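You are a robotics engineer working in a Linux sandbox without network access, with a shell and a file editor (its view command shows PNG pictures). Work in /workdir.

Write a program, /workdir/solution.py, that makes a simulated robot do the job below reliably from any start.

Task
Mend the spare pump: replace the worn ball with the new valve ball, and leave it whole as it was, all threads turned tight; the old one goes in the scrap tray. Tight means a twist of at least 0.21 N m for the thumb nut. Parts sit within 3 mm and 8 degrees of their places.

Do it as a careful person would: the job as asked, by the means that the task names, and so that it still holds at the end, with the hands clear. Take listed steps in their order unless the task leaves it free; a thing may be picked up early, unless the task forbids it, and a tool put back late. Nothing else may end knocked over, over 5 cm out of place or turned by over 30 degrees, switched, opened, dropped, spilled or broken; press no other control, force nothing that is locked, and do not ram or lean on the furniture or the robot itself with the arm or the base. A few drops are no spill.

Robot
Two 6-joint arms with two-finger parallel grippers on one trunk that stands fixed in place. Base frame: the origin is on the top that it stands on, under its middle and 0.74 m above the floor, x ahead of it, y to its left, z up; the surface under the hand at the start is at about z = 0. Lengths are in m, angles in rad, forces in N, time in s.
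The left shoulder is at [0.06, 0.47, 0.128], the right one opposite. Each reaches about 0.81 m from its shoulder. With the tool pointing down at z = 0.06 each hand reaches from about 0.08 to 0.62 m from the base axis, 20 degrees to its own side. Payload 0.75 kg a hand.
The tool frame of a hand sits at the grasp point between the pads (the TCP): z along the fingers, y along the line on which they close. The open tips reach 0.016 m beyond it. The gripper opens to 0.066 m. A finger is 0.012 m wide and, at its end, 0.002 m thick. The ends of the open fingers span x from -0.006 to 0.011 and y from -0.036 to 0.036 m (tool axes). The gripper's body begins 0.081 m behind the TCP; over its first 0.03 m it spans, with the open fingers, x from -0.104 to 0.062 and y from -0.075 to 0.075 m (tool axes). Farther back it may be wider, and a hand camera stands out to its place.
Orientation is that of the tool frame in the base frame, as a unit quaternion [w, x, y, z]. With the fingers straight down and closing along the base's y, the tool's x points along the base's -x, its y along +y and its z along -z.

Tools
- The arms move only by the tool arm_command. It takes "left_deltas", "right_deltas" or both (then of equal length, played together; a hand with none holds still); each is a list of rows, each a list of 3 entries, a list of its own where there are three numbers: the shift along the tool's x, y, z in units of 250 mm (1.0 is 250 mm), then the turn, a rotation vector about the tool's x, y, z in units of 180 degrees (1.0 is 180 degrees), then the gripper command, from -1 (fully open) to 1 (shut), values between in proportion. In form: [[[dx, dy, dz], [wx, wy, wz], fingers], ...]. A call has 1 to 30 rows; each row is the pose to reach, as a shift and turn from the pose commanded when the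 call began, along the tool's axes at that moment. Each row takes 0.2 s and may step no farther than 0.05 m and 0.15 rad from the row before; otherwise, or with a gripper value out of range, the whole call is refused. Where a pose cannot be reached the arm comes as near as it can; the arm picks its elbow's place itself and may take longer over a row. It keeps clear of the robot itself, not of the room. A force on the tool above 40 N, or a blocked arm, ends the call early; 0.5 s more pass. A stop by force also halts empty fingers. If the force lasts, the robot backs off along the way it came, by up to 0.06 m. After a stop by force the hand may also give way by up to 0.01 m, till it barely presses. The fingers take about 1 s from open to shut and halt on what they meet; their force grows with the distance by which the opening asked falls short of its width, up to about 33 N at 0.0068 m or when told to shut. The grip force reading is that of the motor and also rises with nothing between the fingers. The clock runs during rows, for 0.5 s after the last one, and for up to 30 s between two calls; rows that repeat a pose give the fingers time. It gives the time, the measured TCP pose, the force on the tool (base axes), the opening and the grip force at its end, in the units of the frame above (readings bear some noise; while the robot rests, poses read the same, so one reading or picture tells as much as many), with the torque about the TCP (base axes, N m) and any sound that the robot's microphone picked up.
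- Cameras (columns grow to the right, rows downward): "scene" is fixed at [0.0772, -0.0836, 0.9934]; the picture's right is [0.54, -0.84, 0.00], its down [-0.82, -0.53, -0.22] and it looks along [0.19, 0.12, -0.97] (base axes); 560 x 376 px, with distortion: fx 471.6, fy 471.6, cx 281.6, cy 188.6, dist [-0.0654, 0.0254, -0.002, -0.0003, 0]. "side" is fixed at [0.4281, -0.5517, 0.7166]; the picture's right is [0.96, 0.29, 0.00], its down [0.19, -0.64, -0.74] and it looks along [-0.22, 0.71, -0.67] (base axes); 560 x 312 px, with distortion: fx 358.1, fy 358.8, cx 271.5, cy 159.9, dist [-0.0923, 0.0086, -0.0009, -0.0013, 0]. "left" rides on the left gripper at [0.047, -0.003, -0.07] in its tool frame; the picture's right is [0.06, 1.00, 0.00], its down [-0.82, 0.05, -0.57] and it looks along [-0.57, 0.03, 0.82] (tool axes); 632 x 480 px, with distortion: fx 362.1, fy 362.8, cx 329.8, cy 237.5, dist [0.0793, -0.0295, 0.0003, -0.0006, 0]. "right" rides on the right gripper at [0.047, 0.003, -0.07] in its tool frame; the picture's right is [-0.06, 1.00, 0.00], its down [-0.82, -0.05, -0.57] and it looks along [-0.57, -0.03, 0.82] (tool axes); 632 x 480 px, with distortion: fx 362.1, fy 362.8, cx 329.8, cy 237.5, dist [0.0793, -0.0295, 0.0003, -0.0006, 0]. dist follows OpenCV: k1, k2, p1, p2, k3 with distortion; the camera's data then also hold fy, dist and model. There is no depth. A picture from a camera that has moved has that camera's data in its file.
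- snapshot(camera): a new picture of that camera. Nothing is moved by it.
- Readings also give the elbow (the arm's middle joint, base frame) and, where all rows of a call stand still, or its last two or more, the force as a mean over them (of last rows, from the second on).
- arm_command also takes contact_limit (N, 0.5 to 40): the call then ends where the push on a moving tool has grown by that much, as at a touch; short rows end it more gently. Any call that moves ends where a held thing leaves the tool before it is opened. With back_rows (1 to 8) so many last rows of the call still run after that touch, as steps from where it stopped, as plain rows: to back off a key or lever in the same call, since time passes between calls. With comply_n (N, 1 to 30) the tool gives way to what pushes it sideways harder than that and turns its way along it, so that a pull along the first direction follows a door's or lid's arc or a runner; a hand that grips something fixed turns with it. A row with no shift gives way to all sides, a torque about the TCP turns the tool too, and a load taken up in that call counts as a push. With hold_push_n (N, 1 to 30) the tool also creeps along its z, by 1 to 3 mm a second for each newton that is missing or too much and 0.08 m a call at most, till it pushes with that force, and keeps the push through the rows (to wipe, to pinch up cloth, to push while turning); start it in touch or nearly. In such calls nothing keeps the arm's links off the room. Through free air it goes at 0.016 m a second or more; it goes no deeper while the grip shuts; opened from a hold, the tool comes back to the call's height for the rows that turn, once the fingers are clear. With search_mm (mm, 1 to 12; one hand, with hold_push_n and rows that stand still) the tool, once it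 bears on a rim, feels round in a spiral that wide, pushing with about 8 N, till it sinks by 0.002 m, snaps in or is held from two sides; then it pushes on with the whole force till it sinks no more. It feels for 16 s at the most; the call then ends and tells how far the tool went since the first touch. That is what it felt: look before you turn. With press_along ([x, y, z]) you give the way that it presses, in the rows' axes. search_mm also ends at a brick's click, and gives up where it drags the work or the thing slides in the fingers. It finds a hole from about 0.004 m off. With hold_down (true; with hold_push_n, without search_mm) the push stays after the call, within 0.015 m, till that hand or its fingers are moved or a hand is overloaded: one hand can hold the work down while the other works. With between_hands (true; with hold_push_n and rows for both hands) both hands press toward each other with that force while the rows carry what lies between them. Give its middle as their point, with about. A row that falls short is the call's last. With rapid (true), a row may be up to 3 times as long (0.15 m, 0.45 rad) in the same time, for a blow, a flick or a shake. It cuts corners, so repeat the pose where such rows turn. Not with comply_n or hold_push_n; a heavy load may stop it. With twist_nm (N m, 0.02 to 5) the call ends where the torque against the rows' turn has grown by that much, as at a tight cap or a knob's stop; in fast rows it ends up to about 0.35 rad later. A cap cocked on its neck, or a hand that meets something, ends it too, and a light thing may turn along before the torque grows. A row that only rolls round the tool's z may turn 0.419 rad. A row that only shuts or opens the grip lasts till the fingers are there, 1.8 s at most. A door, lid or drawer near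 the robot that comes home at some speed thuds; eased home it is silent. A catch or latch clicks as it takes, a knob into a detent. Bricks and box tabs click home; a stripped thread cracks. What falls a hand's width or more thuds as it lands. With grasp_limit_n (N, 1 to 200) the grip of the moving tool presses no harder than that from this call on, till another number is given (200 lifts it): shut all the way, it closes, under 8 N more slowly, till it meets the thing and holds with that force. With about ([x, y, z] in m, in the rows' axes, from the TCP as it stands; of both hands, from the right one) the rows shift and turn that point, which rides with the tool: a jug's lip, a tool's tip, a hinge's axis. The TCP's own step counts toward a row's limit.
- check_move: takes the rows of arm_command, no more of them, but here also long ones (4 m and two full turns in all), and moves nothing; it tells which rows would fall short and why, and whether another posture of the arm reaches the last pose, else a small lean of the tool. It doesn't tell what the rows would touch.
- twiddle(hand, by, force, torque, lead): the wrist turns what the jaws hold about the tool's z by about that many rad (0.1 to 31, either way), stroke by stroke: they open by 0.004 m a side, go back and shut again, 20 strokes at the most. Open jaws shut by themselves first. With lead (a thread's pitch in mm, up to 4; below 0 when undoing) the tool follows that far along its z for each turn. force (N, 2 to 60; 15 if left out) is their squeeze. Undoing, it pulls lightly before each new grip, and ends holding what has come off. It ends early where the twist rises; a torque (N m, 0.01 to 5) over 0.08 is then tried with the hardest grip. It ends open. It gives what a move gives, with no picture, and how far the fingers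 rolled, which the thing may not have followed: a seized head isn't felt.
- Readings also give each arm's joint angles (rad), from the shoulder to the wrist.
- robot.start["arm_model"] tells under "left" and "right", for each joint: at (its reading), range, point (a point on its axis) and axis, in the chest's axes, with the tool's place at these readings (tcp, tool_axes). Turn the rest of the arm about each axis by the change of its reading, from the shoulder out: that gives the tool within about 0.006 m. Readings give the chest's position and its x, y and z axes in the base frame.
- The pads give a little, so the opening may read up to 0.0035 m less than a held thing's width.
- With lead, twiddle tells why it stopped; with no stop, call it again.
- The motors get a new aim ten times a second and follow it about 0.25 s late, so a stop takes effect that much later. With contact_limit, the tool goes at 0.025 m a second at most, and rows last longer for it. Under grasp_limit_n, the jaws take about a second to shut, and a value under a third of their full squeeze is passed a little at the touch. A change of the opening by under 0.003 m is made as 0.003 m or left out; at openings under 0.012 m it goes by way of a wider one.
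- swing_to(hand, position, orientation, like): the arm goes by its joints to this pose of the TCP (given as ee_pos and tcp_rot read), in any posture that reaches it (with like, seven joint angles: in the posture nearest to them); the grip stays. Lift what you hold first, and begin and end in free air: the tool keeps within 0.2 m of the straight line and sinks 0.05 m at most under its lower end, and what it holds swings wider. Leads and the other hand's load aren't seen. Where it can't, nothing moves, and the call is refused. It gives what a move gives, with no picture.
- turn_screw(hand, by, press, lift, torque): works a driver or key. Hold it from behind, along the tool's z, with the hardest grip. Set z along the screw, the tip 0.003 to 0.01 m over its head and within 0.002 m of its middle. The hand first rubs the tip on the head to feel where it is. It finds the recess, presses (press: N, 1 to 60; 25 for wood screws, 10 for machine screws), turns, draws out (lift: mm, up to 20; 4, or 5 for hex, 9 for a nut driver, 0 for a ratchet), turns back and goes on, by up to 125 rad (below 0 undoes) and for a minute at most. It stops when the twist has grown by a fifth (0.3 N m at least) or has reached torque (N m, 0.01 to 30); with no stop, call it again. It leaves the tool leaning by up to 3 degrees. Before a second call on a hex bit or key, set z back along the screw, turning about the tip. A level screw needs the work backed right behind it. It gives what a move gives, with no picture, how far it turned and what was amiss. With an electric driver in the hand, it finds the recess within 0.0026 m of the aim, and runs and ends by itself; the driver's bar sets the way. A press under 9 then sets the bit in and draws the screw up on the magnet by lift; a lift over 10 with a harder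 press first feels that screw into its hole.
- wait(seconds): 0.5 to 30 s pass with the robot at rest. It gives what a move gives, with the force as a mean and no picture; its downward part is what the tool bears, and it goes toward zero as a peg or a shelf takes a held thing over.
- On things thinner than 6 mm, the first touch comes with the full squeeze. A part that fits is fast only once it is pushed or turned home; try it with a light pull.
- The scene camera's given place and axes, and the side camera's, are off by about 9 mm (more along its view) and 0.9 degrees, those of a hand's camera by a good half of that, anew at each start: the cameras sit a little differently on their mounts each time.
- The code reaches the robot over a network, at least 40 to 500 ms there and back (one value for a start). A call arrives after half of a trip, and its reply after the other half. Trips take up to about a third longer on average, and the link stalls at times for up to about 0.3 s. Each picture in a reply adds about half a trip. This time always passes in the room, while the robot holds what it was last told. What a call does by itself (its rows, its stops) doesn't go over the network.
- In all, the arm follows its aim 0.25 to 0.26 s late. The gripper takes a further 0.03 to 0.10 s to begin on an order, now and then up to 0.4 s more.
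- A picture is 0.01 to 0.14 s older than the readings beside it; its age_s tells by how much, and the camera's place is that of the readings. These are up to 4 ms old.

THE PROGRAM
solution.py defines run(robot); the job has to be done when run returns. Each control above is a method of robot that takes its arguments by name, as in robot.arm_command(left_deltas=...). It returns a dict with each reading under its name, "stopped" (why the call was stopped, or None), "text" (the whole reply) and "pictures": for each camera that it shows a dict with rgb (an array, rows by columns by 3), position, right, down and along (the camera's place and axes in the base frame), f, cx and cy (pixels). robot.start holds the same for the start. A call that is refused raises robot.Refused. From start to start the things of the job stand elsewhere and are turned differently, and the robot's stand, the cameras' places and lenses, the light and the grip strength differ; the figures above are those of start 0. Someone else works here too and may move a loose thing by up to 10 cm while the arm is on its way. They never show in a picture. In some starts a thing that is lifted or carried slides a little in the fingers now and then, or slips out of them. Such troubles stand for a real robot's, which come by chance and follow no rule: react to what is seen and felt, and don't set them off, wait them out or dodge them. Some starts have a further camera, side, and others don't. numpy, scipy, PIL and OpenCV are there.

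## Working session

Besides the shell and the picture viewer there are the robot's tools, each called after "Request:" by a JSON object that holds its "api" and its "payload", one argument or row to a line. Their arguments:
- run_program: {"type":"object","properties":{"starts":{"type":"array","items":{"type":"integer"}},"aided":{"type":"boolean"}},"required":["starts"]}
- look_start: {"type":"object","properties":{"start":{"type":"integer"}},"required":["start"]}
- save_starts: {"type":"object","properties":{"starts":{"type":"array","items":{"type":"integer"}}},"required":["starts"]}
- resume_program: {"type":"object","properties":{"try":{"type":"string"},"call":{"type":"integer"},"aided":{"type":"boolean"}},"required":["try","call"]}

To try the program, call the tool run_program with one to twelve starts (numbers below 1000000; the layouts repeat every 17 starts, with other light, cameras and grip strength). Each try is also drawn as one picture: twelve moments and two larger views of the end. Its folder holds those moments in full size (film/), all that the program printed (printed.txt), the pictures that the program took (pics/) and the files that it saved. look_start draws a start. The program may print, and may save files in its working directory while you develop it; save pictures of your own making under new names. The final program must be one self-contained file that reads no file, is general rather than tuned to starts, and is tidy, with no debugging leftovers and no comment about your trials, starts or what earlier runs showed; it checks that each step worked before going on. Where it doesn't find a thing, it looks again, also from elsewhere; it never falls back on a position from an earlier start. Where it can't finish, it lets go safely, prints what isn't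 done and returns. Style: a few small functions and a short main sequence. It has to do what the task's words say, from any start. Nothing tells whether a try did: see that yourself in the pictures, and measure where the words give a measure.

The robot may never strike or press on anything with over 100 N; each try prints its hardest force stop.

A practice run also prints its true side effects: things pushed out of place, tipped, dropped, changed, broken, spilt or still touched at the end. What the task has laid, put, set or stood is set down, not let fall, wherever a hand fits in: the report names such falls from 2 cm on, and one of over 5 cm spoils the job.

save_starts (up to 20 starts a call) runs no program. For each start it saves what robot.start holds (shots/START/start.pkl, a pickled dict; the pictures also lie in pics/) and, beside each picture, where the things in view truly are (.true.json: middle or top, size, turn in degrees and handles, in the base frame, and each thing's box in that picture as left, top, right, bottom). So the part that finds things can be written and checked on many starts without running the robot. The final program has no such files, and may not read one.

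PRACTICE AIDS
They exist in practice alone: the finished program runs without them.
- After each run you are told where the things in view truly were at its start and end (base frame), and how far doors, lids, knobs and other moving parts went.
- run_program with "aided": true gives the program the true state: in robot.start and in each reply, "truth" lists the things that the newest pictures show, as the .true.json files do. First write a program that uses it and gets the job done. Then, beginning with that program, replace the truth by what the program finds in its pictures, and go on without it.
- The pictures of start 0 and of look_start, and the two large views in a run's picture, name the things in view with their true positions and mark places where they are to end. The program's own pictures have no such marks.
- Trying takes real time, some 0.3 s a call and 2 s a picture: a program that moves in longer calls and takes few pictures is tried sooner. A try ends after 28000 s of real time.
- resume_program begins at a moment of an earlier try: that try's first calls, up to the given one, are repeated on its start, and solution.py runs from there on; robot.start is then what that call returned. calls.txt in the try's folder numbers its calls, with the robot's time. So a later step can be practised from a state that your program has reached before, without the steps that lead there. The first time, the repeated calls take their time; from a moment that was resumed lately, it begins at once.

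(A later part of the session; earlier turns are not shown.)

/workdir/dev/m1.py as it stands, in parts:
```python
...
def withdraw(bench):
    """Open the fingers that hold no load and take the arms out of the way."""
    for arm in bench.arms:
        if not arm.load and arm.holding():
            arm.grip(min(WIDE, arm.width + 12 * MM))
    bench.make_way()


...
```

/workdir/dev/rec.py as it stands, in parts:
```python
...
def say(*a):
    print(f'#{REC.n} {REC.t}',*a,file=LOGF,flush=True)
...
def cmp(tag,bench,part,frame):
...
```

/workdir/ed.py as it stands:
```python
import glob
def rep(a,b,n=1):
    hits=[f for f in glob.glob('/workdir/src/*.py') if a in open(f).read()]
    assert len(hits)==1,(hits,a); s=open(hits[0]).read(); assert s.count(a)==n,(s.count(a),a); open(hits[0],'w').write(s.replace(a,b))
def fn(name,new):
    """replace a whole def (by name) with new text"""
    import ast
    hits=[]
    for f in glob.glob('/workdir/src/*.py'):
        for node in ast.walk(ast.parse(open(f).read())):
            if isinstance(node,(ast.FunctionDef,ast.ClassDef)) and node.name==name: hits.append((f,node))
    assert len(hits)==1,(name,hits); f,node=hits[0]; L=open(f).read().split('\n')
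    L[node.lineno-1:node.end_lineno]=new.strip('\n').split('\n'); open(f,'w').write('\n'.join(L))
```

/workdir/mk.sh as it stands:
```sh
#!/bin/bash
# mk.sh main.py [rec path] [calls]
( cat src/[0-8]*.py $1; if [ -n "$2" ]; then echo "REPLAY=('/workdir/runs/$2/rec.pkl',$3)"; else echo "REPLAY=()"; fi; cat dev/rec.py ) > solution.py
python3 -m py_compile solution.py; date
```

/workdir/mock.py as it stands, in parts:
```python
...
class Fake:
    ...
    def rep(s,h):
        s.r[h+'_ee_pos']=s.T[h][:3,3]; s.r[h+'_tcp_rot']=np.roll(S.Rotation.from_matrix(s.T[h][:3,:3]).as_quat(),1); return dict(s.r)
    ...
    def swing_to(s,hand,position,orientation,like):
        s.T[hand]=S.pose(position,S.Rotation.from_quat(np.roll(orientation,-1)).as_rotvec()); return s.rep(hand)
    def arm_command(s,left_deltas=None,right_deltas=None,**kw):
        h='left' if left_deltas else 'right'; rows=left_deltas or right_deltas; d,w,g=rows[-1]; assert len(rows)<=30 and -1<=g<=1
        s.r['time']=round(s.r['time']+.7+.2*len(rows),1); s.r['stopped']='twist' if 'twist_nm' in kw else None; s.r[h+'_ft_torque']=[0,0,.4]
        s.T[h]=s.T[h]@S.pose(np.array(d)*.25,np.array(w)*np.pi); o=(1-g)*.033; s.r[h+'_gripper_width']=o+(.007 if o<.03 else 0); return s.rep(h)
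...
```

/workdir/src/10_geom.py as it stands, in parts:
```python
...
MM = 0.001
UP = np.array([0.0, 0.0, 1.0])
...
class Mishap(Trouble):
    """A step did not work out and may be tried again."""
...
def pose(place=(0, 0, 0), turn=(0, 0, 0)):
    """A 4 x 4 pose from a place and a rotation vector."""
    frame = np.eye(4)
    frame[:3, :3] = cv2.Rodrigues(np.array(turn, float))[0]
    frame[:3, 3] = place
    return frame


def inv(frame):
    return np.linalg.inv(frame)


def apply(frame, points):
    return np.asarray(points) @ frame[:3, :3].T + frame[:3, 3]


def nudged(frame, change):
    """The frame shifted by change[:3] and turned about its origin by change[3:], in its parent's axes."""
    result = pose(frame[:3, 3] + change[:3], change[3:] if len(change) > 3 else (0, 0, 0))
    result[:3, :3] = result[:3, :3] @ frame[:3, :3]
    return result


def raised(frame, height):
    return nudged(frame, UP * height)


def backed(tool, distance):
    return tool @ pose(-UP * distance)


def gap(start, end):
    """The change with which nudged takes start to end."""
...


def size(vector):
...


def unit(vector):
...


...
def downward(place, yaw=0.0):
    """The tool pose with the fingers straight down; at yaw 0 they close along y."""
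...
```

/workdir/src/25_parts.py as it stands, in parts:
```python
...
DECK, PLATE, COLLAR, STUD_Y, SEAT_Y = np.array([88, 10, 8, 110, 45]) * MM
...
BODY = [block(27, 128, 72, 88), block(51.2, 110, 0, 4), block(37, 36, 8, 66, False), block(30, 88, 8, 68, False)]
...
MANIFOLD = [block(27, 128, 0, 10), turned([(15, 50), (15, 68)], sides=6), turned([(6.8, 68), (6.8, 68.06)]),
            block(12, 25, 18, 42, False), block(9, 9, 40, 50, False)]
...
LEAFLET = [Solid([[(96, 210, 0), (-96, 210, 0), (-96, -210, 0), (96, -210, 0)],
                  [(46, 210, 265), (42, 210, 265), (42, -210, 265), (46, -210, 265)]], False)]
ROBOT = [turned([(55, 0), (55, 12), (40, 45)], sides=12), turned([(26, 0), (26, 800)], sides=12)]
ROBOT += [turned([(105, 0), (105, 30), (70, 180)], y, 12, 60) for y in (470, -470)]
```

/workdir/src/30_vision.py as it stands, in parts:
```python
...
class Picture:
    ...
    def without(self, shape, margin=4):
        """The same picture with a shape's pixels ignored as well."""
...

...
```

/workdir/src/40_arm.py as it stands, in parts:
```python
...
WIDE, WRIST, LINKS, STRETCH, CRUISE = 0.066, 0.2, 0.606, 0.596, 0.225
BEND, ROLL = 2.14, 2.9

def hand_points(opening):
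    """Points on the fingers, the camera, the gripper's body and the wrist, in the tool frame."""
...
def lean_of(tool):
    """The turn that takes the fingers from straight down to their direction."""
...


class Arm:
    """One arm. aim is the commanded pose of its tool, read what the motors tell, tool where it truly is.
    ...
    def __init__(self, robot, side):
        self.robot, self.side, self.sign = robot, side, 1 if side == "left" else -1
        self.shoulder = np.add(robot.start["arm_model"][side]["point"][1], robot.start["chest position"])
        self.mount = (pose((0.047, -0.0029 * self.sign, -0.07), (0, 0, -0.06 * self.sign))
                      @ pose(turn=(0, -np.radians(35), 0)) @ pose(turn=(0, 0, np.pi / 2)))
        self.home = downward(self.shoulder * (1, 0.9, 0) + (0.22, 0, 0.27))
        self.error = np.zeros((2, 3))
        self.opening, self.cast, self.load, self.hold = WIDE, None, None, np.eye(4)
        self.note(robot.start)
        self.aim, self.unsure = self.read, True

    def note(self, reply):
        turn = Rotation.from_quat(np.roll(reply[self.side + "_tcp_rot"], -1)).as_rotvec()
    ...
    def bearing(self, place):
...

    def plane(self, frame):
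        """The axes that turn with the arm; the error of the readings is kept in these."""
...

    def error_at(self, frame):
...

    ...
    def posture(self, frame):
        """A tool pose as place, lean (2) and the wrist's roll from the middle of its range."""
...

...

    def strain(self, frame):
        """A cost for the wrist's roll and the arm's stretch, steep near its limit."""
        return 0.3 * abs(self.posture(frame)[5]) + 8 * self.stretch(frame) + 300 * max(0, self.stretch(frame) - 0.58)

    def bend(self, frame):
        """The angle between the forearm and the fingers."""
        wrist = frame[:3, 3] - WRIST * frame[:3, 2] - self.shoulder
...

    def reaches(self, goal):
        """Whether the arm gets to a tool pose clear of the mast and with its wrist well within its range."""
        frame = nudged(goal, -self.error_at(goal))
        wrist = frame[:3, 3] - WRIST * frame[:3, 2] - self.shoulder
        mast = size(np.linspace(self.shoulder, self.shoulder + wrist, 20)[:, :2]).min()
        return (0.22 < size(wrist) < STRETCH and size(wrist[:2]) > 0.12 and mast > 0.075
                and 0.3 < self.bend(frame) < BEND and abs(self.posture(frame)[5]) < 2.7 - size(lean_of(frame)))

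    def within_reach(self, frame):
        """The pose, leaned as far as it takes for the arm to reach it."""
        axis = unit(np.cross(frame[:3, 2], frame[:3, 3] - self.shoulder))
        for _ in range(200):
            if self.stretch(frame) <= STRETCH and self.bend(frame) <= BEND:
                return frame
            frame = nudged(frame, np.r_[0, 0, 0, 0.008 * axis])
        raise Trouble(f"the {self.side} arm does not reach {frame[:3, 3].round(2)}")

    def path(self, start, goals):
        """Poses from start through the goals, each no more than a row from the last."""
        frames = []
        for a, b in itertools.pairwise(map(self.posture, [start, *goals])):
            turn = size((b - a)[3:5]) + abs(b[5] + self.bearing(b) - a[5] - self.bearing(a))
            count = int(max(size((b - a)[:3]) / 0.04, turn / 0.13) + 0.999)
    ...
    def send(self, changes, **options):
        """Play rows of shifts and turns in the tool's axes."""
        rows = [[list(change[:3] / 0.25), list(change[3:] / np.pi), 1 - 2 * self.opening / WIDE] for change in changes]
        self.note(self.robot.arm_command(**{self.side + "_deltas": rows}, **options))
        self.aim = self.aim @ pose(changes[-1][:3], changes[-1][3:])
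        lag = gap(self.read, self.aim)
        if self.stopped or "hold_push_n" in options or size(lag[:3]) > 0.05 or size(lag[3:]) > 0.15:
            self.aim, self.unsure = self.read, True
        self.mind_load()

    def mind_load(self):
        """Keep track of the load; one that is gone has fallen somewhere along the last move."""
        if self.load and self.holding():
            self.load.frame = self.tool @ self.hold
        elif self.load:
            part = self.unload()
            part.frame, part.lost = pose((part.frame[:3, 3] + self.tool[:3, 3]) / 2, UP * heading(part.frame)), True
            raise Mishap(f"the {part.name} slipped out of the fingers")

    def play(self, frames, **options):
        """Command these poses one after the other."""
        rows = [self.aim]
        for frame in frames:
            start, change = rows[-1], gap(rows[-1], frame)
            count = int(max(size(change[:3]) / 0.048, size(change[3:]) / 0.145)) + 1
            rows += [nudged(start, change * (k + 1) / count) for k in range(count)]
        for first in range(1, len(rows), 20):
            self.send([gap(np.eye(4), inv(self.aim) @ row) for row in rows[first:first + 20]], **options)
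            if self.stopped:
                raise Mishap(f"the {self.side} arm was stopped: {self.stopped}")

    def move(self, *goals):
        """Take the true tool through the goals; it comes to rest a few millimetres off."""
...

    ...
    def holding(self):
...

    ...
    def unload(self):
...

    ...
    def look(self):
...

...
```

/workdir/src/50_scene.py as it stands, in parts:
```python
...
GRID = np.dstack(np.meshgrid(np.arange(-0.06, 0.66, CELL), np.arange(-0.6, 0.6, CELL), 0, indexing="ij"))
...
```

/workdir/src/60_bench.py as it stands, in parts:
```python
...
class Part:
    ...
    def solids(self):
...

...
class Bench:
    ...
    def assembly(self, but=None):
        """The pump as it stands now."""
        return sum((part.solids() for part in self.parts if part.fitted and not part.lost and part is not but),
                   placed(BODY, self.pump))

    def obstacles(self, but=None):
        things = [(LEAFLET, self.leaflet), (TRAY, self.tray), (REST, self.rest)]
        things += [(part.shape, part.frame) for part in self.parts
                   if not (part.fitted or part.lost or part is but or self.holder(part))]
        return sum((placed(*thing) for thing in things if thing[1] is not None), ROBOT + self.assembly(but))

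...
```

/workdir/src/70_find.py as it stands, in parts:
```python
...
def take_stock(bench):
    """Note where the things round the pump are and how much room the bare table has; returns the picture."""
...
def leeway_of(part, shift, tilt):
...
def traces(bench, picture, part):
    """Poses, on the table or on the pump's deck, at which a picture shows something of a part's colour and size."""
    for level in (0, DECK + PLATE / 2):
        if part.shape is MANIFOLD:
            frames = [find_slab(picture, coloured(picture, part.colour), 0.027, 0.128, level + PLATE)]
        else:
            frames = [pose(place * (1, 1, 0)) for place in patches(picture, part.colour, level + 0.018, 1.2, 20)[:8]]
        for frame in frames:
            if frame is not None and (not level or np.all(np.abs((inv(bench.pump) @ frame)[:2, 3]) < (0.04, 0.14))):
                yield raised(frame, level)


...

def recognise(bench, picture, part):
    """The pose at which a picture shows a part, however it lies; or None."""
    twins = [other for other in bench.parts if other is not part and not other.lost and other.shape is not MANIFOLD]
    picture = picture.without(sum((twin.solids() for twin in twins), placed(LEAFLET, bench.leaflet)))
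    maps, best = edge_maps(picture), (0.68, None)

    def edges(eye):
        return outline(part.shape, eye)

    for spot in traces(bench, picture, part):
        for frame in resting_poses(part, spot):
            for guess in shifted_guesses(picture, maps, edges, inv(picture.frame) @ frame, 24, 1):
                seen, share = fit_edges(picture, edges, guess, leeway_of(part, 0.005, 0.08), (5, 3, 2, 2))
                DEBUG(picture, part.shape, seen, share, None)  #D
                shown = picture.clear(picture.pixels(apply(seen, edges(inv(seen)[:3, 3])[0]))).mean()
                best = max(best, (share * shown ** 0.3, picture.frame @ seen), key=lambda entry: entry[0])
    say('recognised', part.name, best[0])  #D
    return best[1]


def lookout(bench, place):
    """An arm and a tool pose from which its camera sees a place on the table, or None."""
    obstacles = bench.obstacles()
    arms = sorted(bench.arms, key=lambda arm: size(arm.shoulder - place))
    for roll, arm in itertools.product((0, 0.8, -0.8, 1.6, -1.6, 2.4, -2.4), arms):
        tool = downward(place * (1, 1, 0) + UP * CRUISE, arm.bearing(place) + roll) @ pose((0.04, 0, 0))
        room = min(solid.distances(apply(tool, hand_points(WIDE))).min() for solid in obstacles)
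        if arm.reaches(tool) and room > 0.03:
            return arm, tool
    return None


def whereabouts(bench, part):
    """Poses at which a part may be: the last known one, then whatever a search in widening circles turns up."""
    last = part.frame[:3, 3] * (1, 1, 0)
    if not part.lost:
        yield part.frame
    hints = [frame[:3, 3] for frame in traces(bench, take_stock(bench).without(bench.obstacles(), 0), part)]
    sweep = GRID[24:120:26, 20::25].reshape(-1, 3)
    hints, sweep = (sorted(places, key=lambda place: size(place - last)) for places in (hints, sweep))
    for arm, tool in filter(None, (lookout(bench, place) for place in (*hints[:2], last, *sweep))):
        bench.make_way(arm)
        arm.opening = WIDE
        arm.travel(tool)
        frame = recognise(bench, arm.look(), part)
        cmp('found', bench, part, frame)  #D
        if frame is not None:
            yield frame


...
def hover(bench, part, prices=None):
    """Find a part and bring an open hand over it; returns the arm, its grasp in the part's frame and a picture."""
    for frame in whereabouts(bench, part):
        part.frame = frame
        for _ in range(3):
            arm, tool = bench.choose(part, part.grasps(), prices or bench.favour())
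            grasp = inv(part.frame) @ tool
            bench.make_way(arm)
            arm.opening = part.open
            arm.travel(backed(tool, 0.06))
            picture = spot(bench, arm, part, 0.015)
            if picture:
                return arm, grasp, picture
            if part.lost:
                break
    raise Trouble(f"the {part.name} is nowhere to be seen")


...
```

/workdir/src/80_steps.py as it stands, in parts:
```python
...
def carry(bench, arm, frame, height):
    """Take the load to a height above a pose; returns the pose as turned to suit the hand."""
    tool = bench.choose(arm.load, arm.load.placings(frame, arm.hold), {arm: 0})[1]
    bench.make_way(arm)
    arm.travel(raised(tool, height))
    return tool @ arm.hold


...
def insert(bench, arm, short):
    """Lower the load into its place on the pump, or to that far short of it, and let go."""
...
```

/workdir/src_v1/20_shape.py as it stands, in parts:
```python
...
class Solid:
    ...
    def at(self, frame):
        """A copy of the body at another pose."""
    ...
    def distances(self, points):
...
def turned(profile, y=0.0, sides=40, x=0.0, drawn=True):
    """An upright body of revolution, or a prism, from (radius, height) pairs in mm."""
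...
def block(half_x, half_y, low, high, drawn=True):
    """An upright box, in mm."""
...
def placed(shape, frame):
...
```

View /workdir/view/a.jpg

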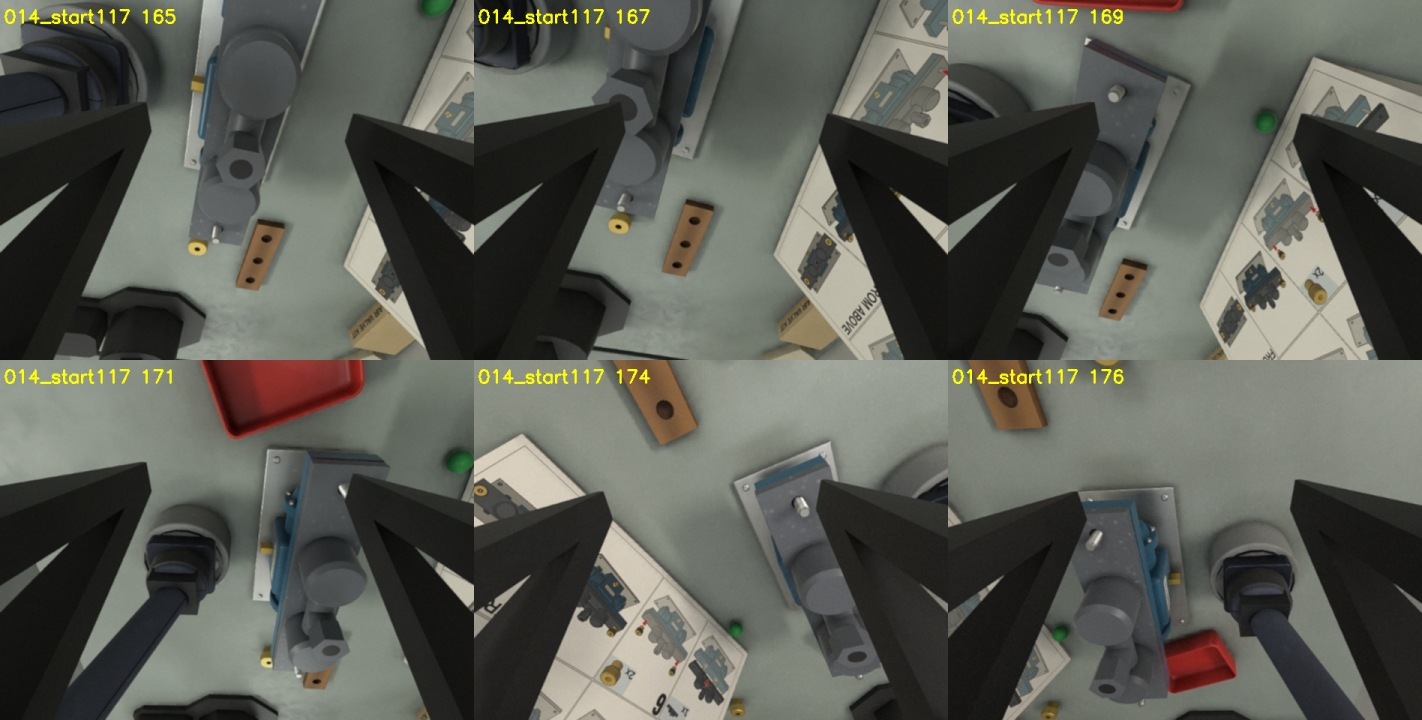

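```bash
cd /workdir && cat > /tmp/e.py <<'E'
import sys; sys.path.insert(0,'/workdir')
from ed import *
rep('''ROBOT = [turned([(55, 0)''','''WALLS = [block(600, 50, 0, 600, False).at(pose((0, 0.63, 0))), block(50, 900, 0, 600, False).at(pose((0.49, 0, 0)))]
ROBOT = [turned([(55, 0)''')
rep("things = [(LEAFLET, self.leaflet),","things = [(WALLS, self.pump), (LEAFLET, self.leaflet),")
rep("BEND, ROLL = 2.14, 2.9","BEND, ROLL, JUT = 2.14, 2.9, 0.022")
fn('stretch','''
    def wrist(self, frame):
        return frame[:3, 3] - WRIST * frame[:3, 2] - self.shoulder

    def limits(self, frame):
        """The arm's stretch, the angle between forearm and fingers, and how far the elbow juts out sideways."""
        wrist = self.wrist(frame)
        slope, fold = np.arcsin(unit(wrist)[2]), np.arccos(min(1, size(wrist) / LINKS))
        bend = slope - fold - np.arctan2(frame[2, 2], frame[:2, 2] @ unit(wrist[:2]))
        return size(wrist), bend, self.sign * unit(wrist[:2])[1] * min(0, np.cos(slope + fold)) * LINKS / 2
''')
fn('strain','''
    def strain(self, frame):
        """A cost for the wrist's roll and the arm's stretch, steep near the limits."""
        stretch, _, jut = self.limits(frame)
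        return 0.3 * abs(self.posture(frame)[5]) + 8 * stretch + 300 * max(0, stretch - 0.58, jut - JUT)
''')
fn('bend','XXXX')
rep("XXXX\n\n","")
fn('reaches','''
    def reaches(self, goal):
        """Whether the arm gets to a tool pose clear of the mast and well within its limits."""
        frame = nudged(goal, -self.error_at(goal))
        stretch, bend, jut = self.limits(frame)
        mast = size(np.linspace(self.shoulder, self.shoulder + self.wrist(frame), 20)[:, :2]).min()
        return (0.22 < stretch < STRETCH and 0.3 < bend < BEND and jut < JUT and size(self.wrist(frame)[:2]) > 0.12
                and mast > 0.075 and abs(self.posture(frame)[5]) < 2.7 - size(lean_of(frame)))
''')
fn('within_reach','''
    def within_reach(self, frame):
        """The pose, shifted outward till the elbow stays in, and leaned as far as it takes to reach it."""
        axis = unit(np.cross(frame[:3, 2], frame[:3, 3] - self.shoulder))
        for _ in range(200):
            stretch, bend, jut = self.limits(frame)
            if jut > JUT:
                frame = nudged(frame, self.plane(frame)[:, 0] * MM)
            elif stretch > STRETCH or bend > BEND:
                frame = nudged(frame, np.r_[0, 0, 0, 0.008 * axis])
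            else:
                return frame
        raise Mishap(f"the {self.side} arm does not reach {frame[:3, 3].round(2)}")
''')
fn('mind_load','''
    def mind_load(self):
        """Keep track of the load; one that is gone has fallen about where the hand is."""
        if self.load:
            self.load.frame = self.tool @ self.hold
        if self.load and not self.holding():
            self.load.lost = True
            raise Mishap(f"the {self.unload().name} slipped out of the fingers")
''')
fn('travel','''
    def route(self, goal):
        """The corners of a way up, across and down, or straight to a goal close by."""
        away = gap(self.tool, goal)
        height = CRUISE + 0.4 * self.hold[2, 3] if size(away[:2]) > 0.02 or size(away[3:]) > 0.3 else 0
        return [*(raised(frame, max(0, height - frame[2, 3])) for frame in (self.tool, goal)), goal]
''')
fn('go_home','''
    def steady(self):
        """After a stop, a swing on the spot at home makes the commanded pose known again."""
        if self.unsure:
            turn = np.roll(Rotation.from_matrix(self.home[:3, :3]).as_quat(), 1)
            self.note(self.robot.swing_to(hand=self.side, position=list(self.home[:3, 3]), orientation=list(turn),
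                                          like=list(self.joints)))
            self.aim, self.unsure = self.home, False
''')
fn('make_way','''
    def clearances(self, arm, tools):
        """The room that a hand and its load have at each of some poses."""
        load = placed(arm.load.shape, arm.hold) if arm.load else []
        points = np.vstack([hand_points(WIDE), *(solid.corners for solid in load)])
        points = np.array([apply(tool, points) for tool in tools])
        return np.min([solid.distances(points) for solid in self.obstacles()], (0, 2))

    def travel(self, arm, goal):
        """Take a hand to a pose, by a detour where the straight way is narrower than its ends."""
        up, over, _ = arm.route(goal)
        room = self.clearances(arm, [up, *arm.path(up, [over])])
        detour = np.array([0.17, 0.2 * arm.sign, max(up[2, 3], over[2, 3])])
        narrow = room.min() < min(0.04, room[0], room[-1]) - 0.015
        if narrow: say('DROP detour', room.min())  #D
        arm.move(up, *[downward(detour, arm.bearing(detour))] * narrow, over, goal)

    def make_way(self, arm=None):
        """Take the arms home, all but one."""
        for other in self.arms:
            if other is not arm:
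                if size(gap(other.tool, other.home)[:3]) > 0.05:
                    self.travel(other, other.home)
                other.steady()

    def visit(self, arm, goal):
        self.make_way(arm)
        self.travel(arm, goal)
''')
rep('''        bench.make_way(arm)
        arm.travel(downward((0.19''','''        bench.visit(arm, downward((0.19''')
rep('''    bench.make_way(arm)
    arm.travel(bench.pump @''','''    bench.visit(arm, bench.pump @''')
rep('''        bench.make_way(arm)
        arm.opening = WIDE
        arm.travel(tool)''','''        arm.opening = WIDE
        bench.visit(arm, tool)''')
rep('''            bench.make_way(arm)
            arm.opening = part.open
            arm.travel(backed(tool, 0.06))''','''            arm.opening = part.open
            bench.visit(arm, backed(tool, 0.06))''')
rep('''    bench.make_way(arm)
    arm.travel(raised(tool, height))''','''    bench.visit(arm, raised(tool, height))''')
rep("narrow = room.min() < min(0.04, room[0], room[-1]) - 0.015","narrow = bool(room.min() < min(0.04, room[0], room[-1]) - 0.015)")
fn('lookout','''
def lookout(bench, place):
    """An arm and a tool pose from which its camera sees a place, or None."""
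    arms = sorted(bench.arms, key=lambda arm: size(arm.shoulder - place))
    for back, roll, arm in itertools.product((0.04, 0.12), (0, 0.8, -0.8, 1.6, -1.6, 2.4, -2.4), arms):
        tool = downward(place * (1, 1, 0) + UP * CRUISE, arm.bearing(place) + roll) @ pose((back, 0, 0))
        if arm.reaches(tool) and bench.clearances(arm, [tool])[0] > 0.03:
            return arm, tool
    return None
''')
fn('whereabouts','''
def whereabouts(bench, part):
    """Poses at which a part may be: the last known one, then whatever a search in widening circles turns up."""
    last = part.frame[:3, 3]
    if not part.lost:
        yield part.frame
    hints = traces(bench, take_stock(bench).without(bench.obstacles(), 0), part)
    sweep = map(pose, GRID[24:120:26, 20::25].reshape(-1, 3))
    hints, sweep = (sorted(spots, key=lambda spot: size(spot[:3, 3] - last)) for spots in (hints, sweep))
    for arm, tool in filter(None, (lookout(bench, spot[:3, 3]) for spot in (pose(last), *hints[:2], *sweep))):
        arm.opening = WIDE
        bench.visit(arm, tool)
        frame = recognise(bench, arm.look(), part, hints)
        cmp('found', bench, part, frame)  #D
        if frame is not None:
            yield frame
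''')
rep("def recognise(bench, picture, part):","def recognise(bench, picture, part, hints):")
rep('''    for spot in traces(bench, picture, part):
''','''    spots, reach = list(traces(bench, picture, part)), 24
    if part.shape is MANIFOLD:
        spots, reach = spots + hints + [raised(bench.pump @ part.place, height) for height in (0, 0.02, 0.035)], 70
    for spot in spots:
''')
rep("inv(picture.frame) @ frame, 24, 1):","inv(picture.frame) @ frame, reach, 1):")
rep("    for level in (0, DECK + PLATE / 2):","    for level in (0, DECK + 0.004, DECK + 0.018):")
rep("leeway_of(part, 0.005, 0.08), (5, 3, 2, 2))","leeway_of(part, 0.005, 0.08), (reach // 5, 5, 3, 2, 2))")
rep('''        return sum((part.solids() for part in self.parts if part.fitted and not part.lost and part is not but),
                   placed(BODY, self.pump))''','''        if self.pump is None:
            return []
        return sum((part.solids() for part in self.parts if part.fitted and not part.lost and part is not but),
                   placed(BODY, self.pump))''')
rep('''            if self.stopped:
                raise Mishap(f"the {self.side} arm was stopped: {self.stopped}")''','''            if self.stopped:
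                self.stops += 1
                raise (Mishap if self.stops < 4 else Trouble)(f"the {self.side} arm was stopped: {self.stopped}")''')
rep("        self.aim, self.unsure = self.read, True\n\n    def note","        self.aim, self.unsure, self.stops = self.read, True, 0\n\n    def note")
E
python3 /tmp/e.py; grep -n "stretch(\|\.travel(\|go_home\|\.bend(" src/*.py dev/m1.py; ./mk.sh dev/m1.py && python3 mock.py 13 15 014_start118 014_start126 014_start119| cut -c1-700
```

```text
src/60_bench.py:111:                    self.travel(other, other.home)
src/60_bench.py:116:        self.travel(arm, goal)
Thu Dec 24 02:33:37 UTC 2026
13 The pump is mended.
wall 20 cpu 20 02:33:57
free manifold [('left', ([0.05 , 0.195]), 30, (0.005))];free left nut [('left', ([0.32, 0.43]), 0, (0.03))];free right nut [('right', ([ 0.2 , -0.18]), 0, (0.03))];manifold left 6.2 [-0. -0. 67.];manifold left 3.4 [ -0. 0. 122.];free cage [('right', ([ 0.11, -0.18]), 0, (0.03))];worn ball left 9.4 [-0. -0. -6.];worn ball left 9.6 [ 0. 0. -32.];worn ball left 10.0 [ -0. -0. -32.];new ball right 9.2 [31. 18. 34.];new ball right 8.4 [-0. 0. 4.];new ball right 9.7 [ 0. -0. 4.];manifold left 3.1 [ -0. 0. -58.];manifold left 6.4 [ -0. 0. -113.];
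15 The pump is mended.
wall 22 cpu 41 02:34:19
free manifold [('left', ([0.315, 0.395]), -45, (0.025))];free left nut [('left', ([0.315, 0.29 ]), 0, (0.001))];free manifold [('left', ([0.315, 0.41 ]), -45, (0.015))];free right nut [('right', ([ 0.13 , -0.215]), 0, (0.024))];manifold left 6.3 [-0. -0. 77.];manifold left 2.8 [ -0. -0. -32.];free cage [('right', ([ 0.055, -0.21 ]), 0, (0.02))];worn ball left 9.6 [-0. -0. 3.];worn ball left 10.3 [ 0. 0. 15.];worn ball left 10.7 [-0. -0. 15.];new ball left 8.5 [ 6. -23. 71.];new ball left 8.5 [0. 0. 3.];new ball left 9.6 [-0. -0. 3.];
014_start118 The pump is mended.
wall 21 cpu 61 02:34:40
free manifold [('right', ([ 0.345, -0.465]), -60, (0.008))];free left nut [('left', ([0.085, 0.205]), 0, (0.032))];free right nut [('right', ([-0. , -0.215]), 0, (0.02))];manifold right 6.3 [ -0. -0. -72.];manifold right 3.1 [ 0. 0. -61.];free cage [('right', ([ 0.335, -0.055]), 0, (0.018))];worn ball left 11.3 [-12. -3. 0.];worn ball left 9.7 [ -0. 0. 128.];worn ball left 10.1 [ 0. -0. 128.];new ball right 6.9 [ 3. 12. 111.];new ball right 8.5 [-0. 0. 5.];new ball right 8.9 [ 0. -0. 5.];manifold right 3.1 [ -0. -0. -61.];manifold right 6.2 [ -0. 0. -72.];
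014_start126 The pump is mended.
wall 19 cpu 81 02:34:59
free manifold [('right', ([ 0.155, -0.165]), 0, (0.019))];free left nut [('left', ([0.155, 0.12 ]), 0, (0.03))];free right nut [('right', ([ 0.265, -0.275]), 0, (0.03))];manifold right 6.9 [ 0. -0. -61.];manifold right 3.5 [ 0. -0. -73.];free cage [('right', ([ 0.29, -0.34]), 0, (0.003))];worn ball left 12.1 [-21. -12. 7.];worn ball left 9.0 [ 0. 0. 21.];worn ball left 10.2 [-0. -0. 21.];new ball right 4.2 [ -0. -0. -38.];new ball right 8.9 [-0. 0. 1.];new ball right 9.3 [ 0. -0. 1.];manifold right 3.4 [ 0. -0. -73.];manifold right 7.0 [ 0. -0. -61.];
014_start119 The pump is mended.
wall 19 cpu 100 02:35:19
free manifold [('right', ([ 0.325, -0.42 ]), 45, (0.005))];free left nut [('left', ([0.38 , 0.265]), 0, (0.03))];free right nut [('right', ([ 0.27, -0.24]), 0, (0.01))];manifold right 8.1 [ 0. -0. -63.];manifold right 2.9 [ 0. -0. 34.];free cage [('right', ([ 0.42 , -0.125]), 0, (0.02))];worn ball left 11.4 [-12. -3. -7.];worn ball left 11.6 [-11. -4. -12.];worn ball left 12.0 [-11. -4. -12.];new ball left 8.2 [-3. 12. 69.];new ball left 11.1 [-12. -3. -7.];new ball left 11.4 [-12. -3. -7.];manifold right 8.1 [ -0. -0. -63.];
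```

```bash
cd /workdir && cat > dev/drop.py <<'E'


DROP = dict(p=0.45, rng=np.random.default_rng(), left=None, seen=set(), step=None, who=None)
_send, _persist = Arm.send, persist
def persist(bench, step, part):
    DROP['left'] = None
    if DROP['rng'].random() < DROP['p'] and (DROP['who'] is None or any(w in part.name for w in DROP['who'])):
        DROP['left'] = int(DROP['rng'].integers(4, 18) if part.fitted else DROP['rng'].integers(1, 9))
    return _persist(bench, step, part)
def send(self, changes, **options):
    if self.load and DROP['left'] is not None and not options:
        if DROP['left'] < len(changes) and (len(changes) > 1 or self.load.frame[2, 3] > self.load.place[2, 3] + 0.014):
            j = max(0, DROP['left']); DROP['left'] = None
            ch = (list(changes) + [changes[-1]] * 3)[:j + 3]
            rows = [[list(c[:3] / 0.25), list(c[3:] / np.pi), 1 - 2 * (self.opening if k < j - 1 else self.load.width + .005) / WIDE] for k, c in enumerate(ch)]
            self.note(self.robot.arm_command(**{self.side + "_deltas": rows}))
            say('DROP', self.load.name, (self.aim @ pose(ch[j][:3]) @ self.hold)[:3, 3].round(3))
            self.aim = self.aim @ pose(ch[-1][:3], ch[-1][3:])
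            return _send(self, [np.zeros(6)])
        DROP['left'] -= len(changes)
    _send(self, changes, **options)
Arm.send = send
E
cat dev/m1.py dev/drop.py > dev/m2.py; ./mk.sh dev/m2.py
```

```text
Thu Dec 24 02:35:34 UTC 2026
```

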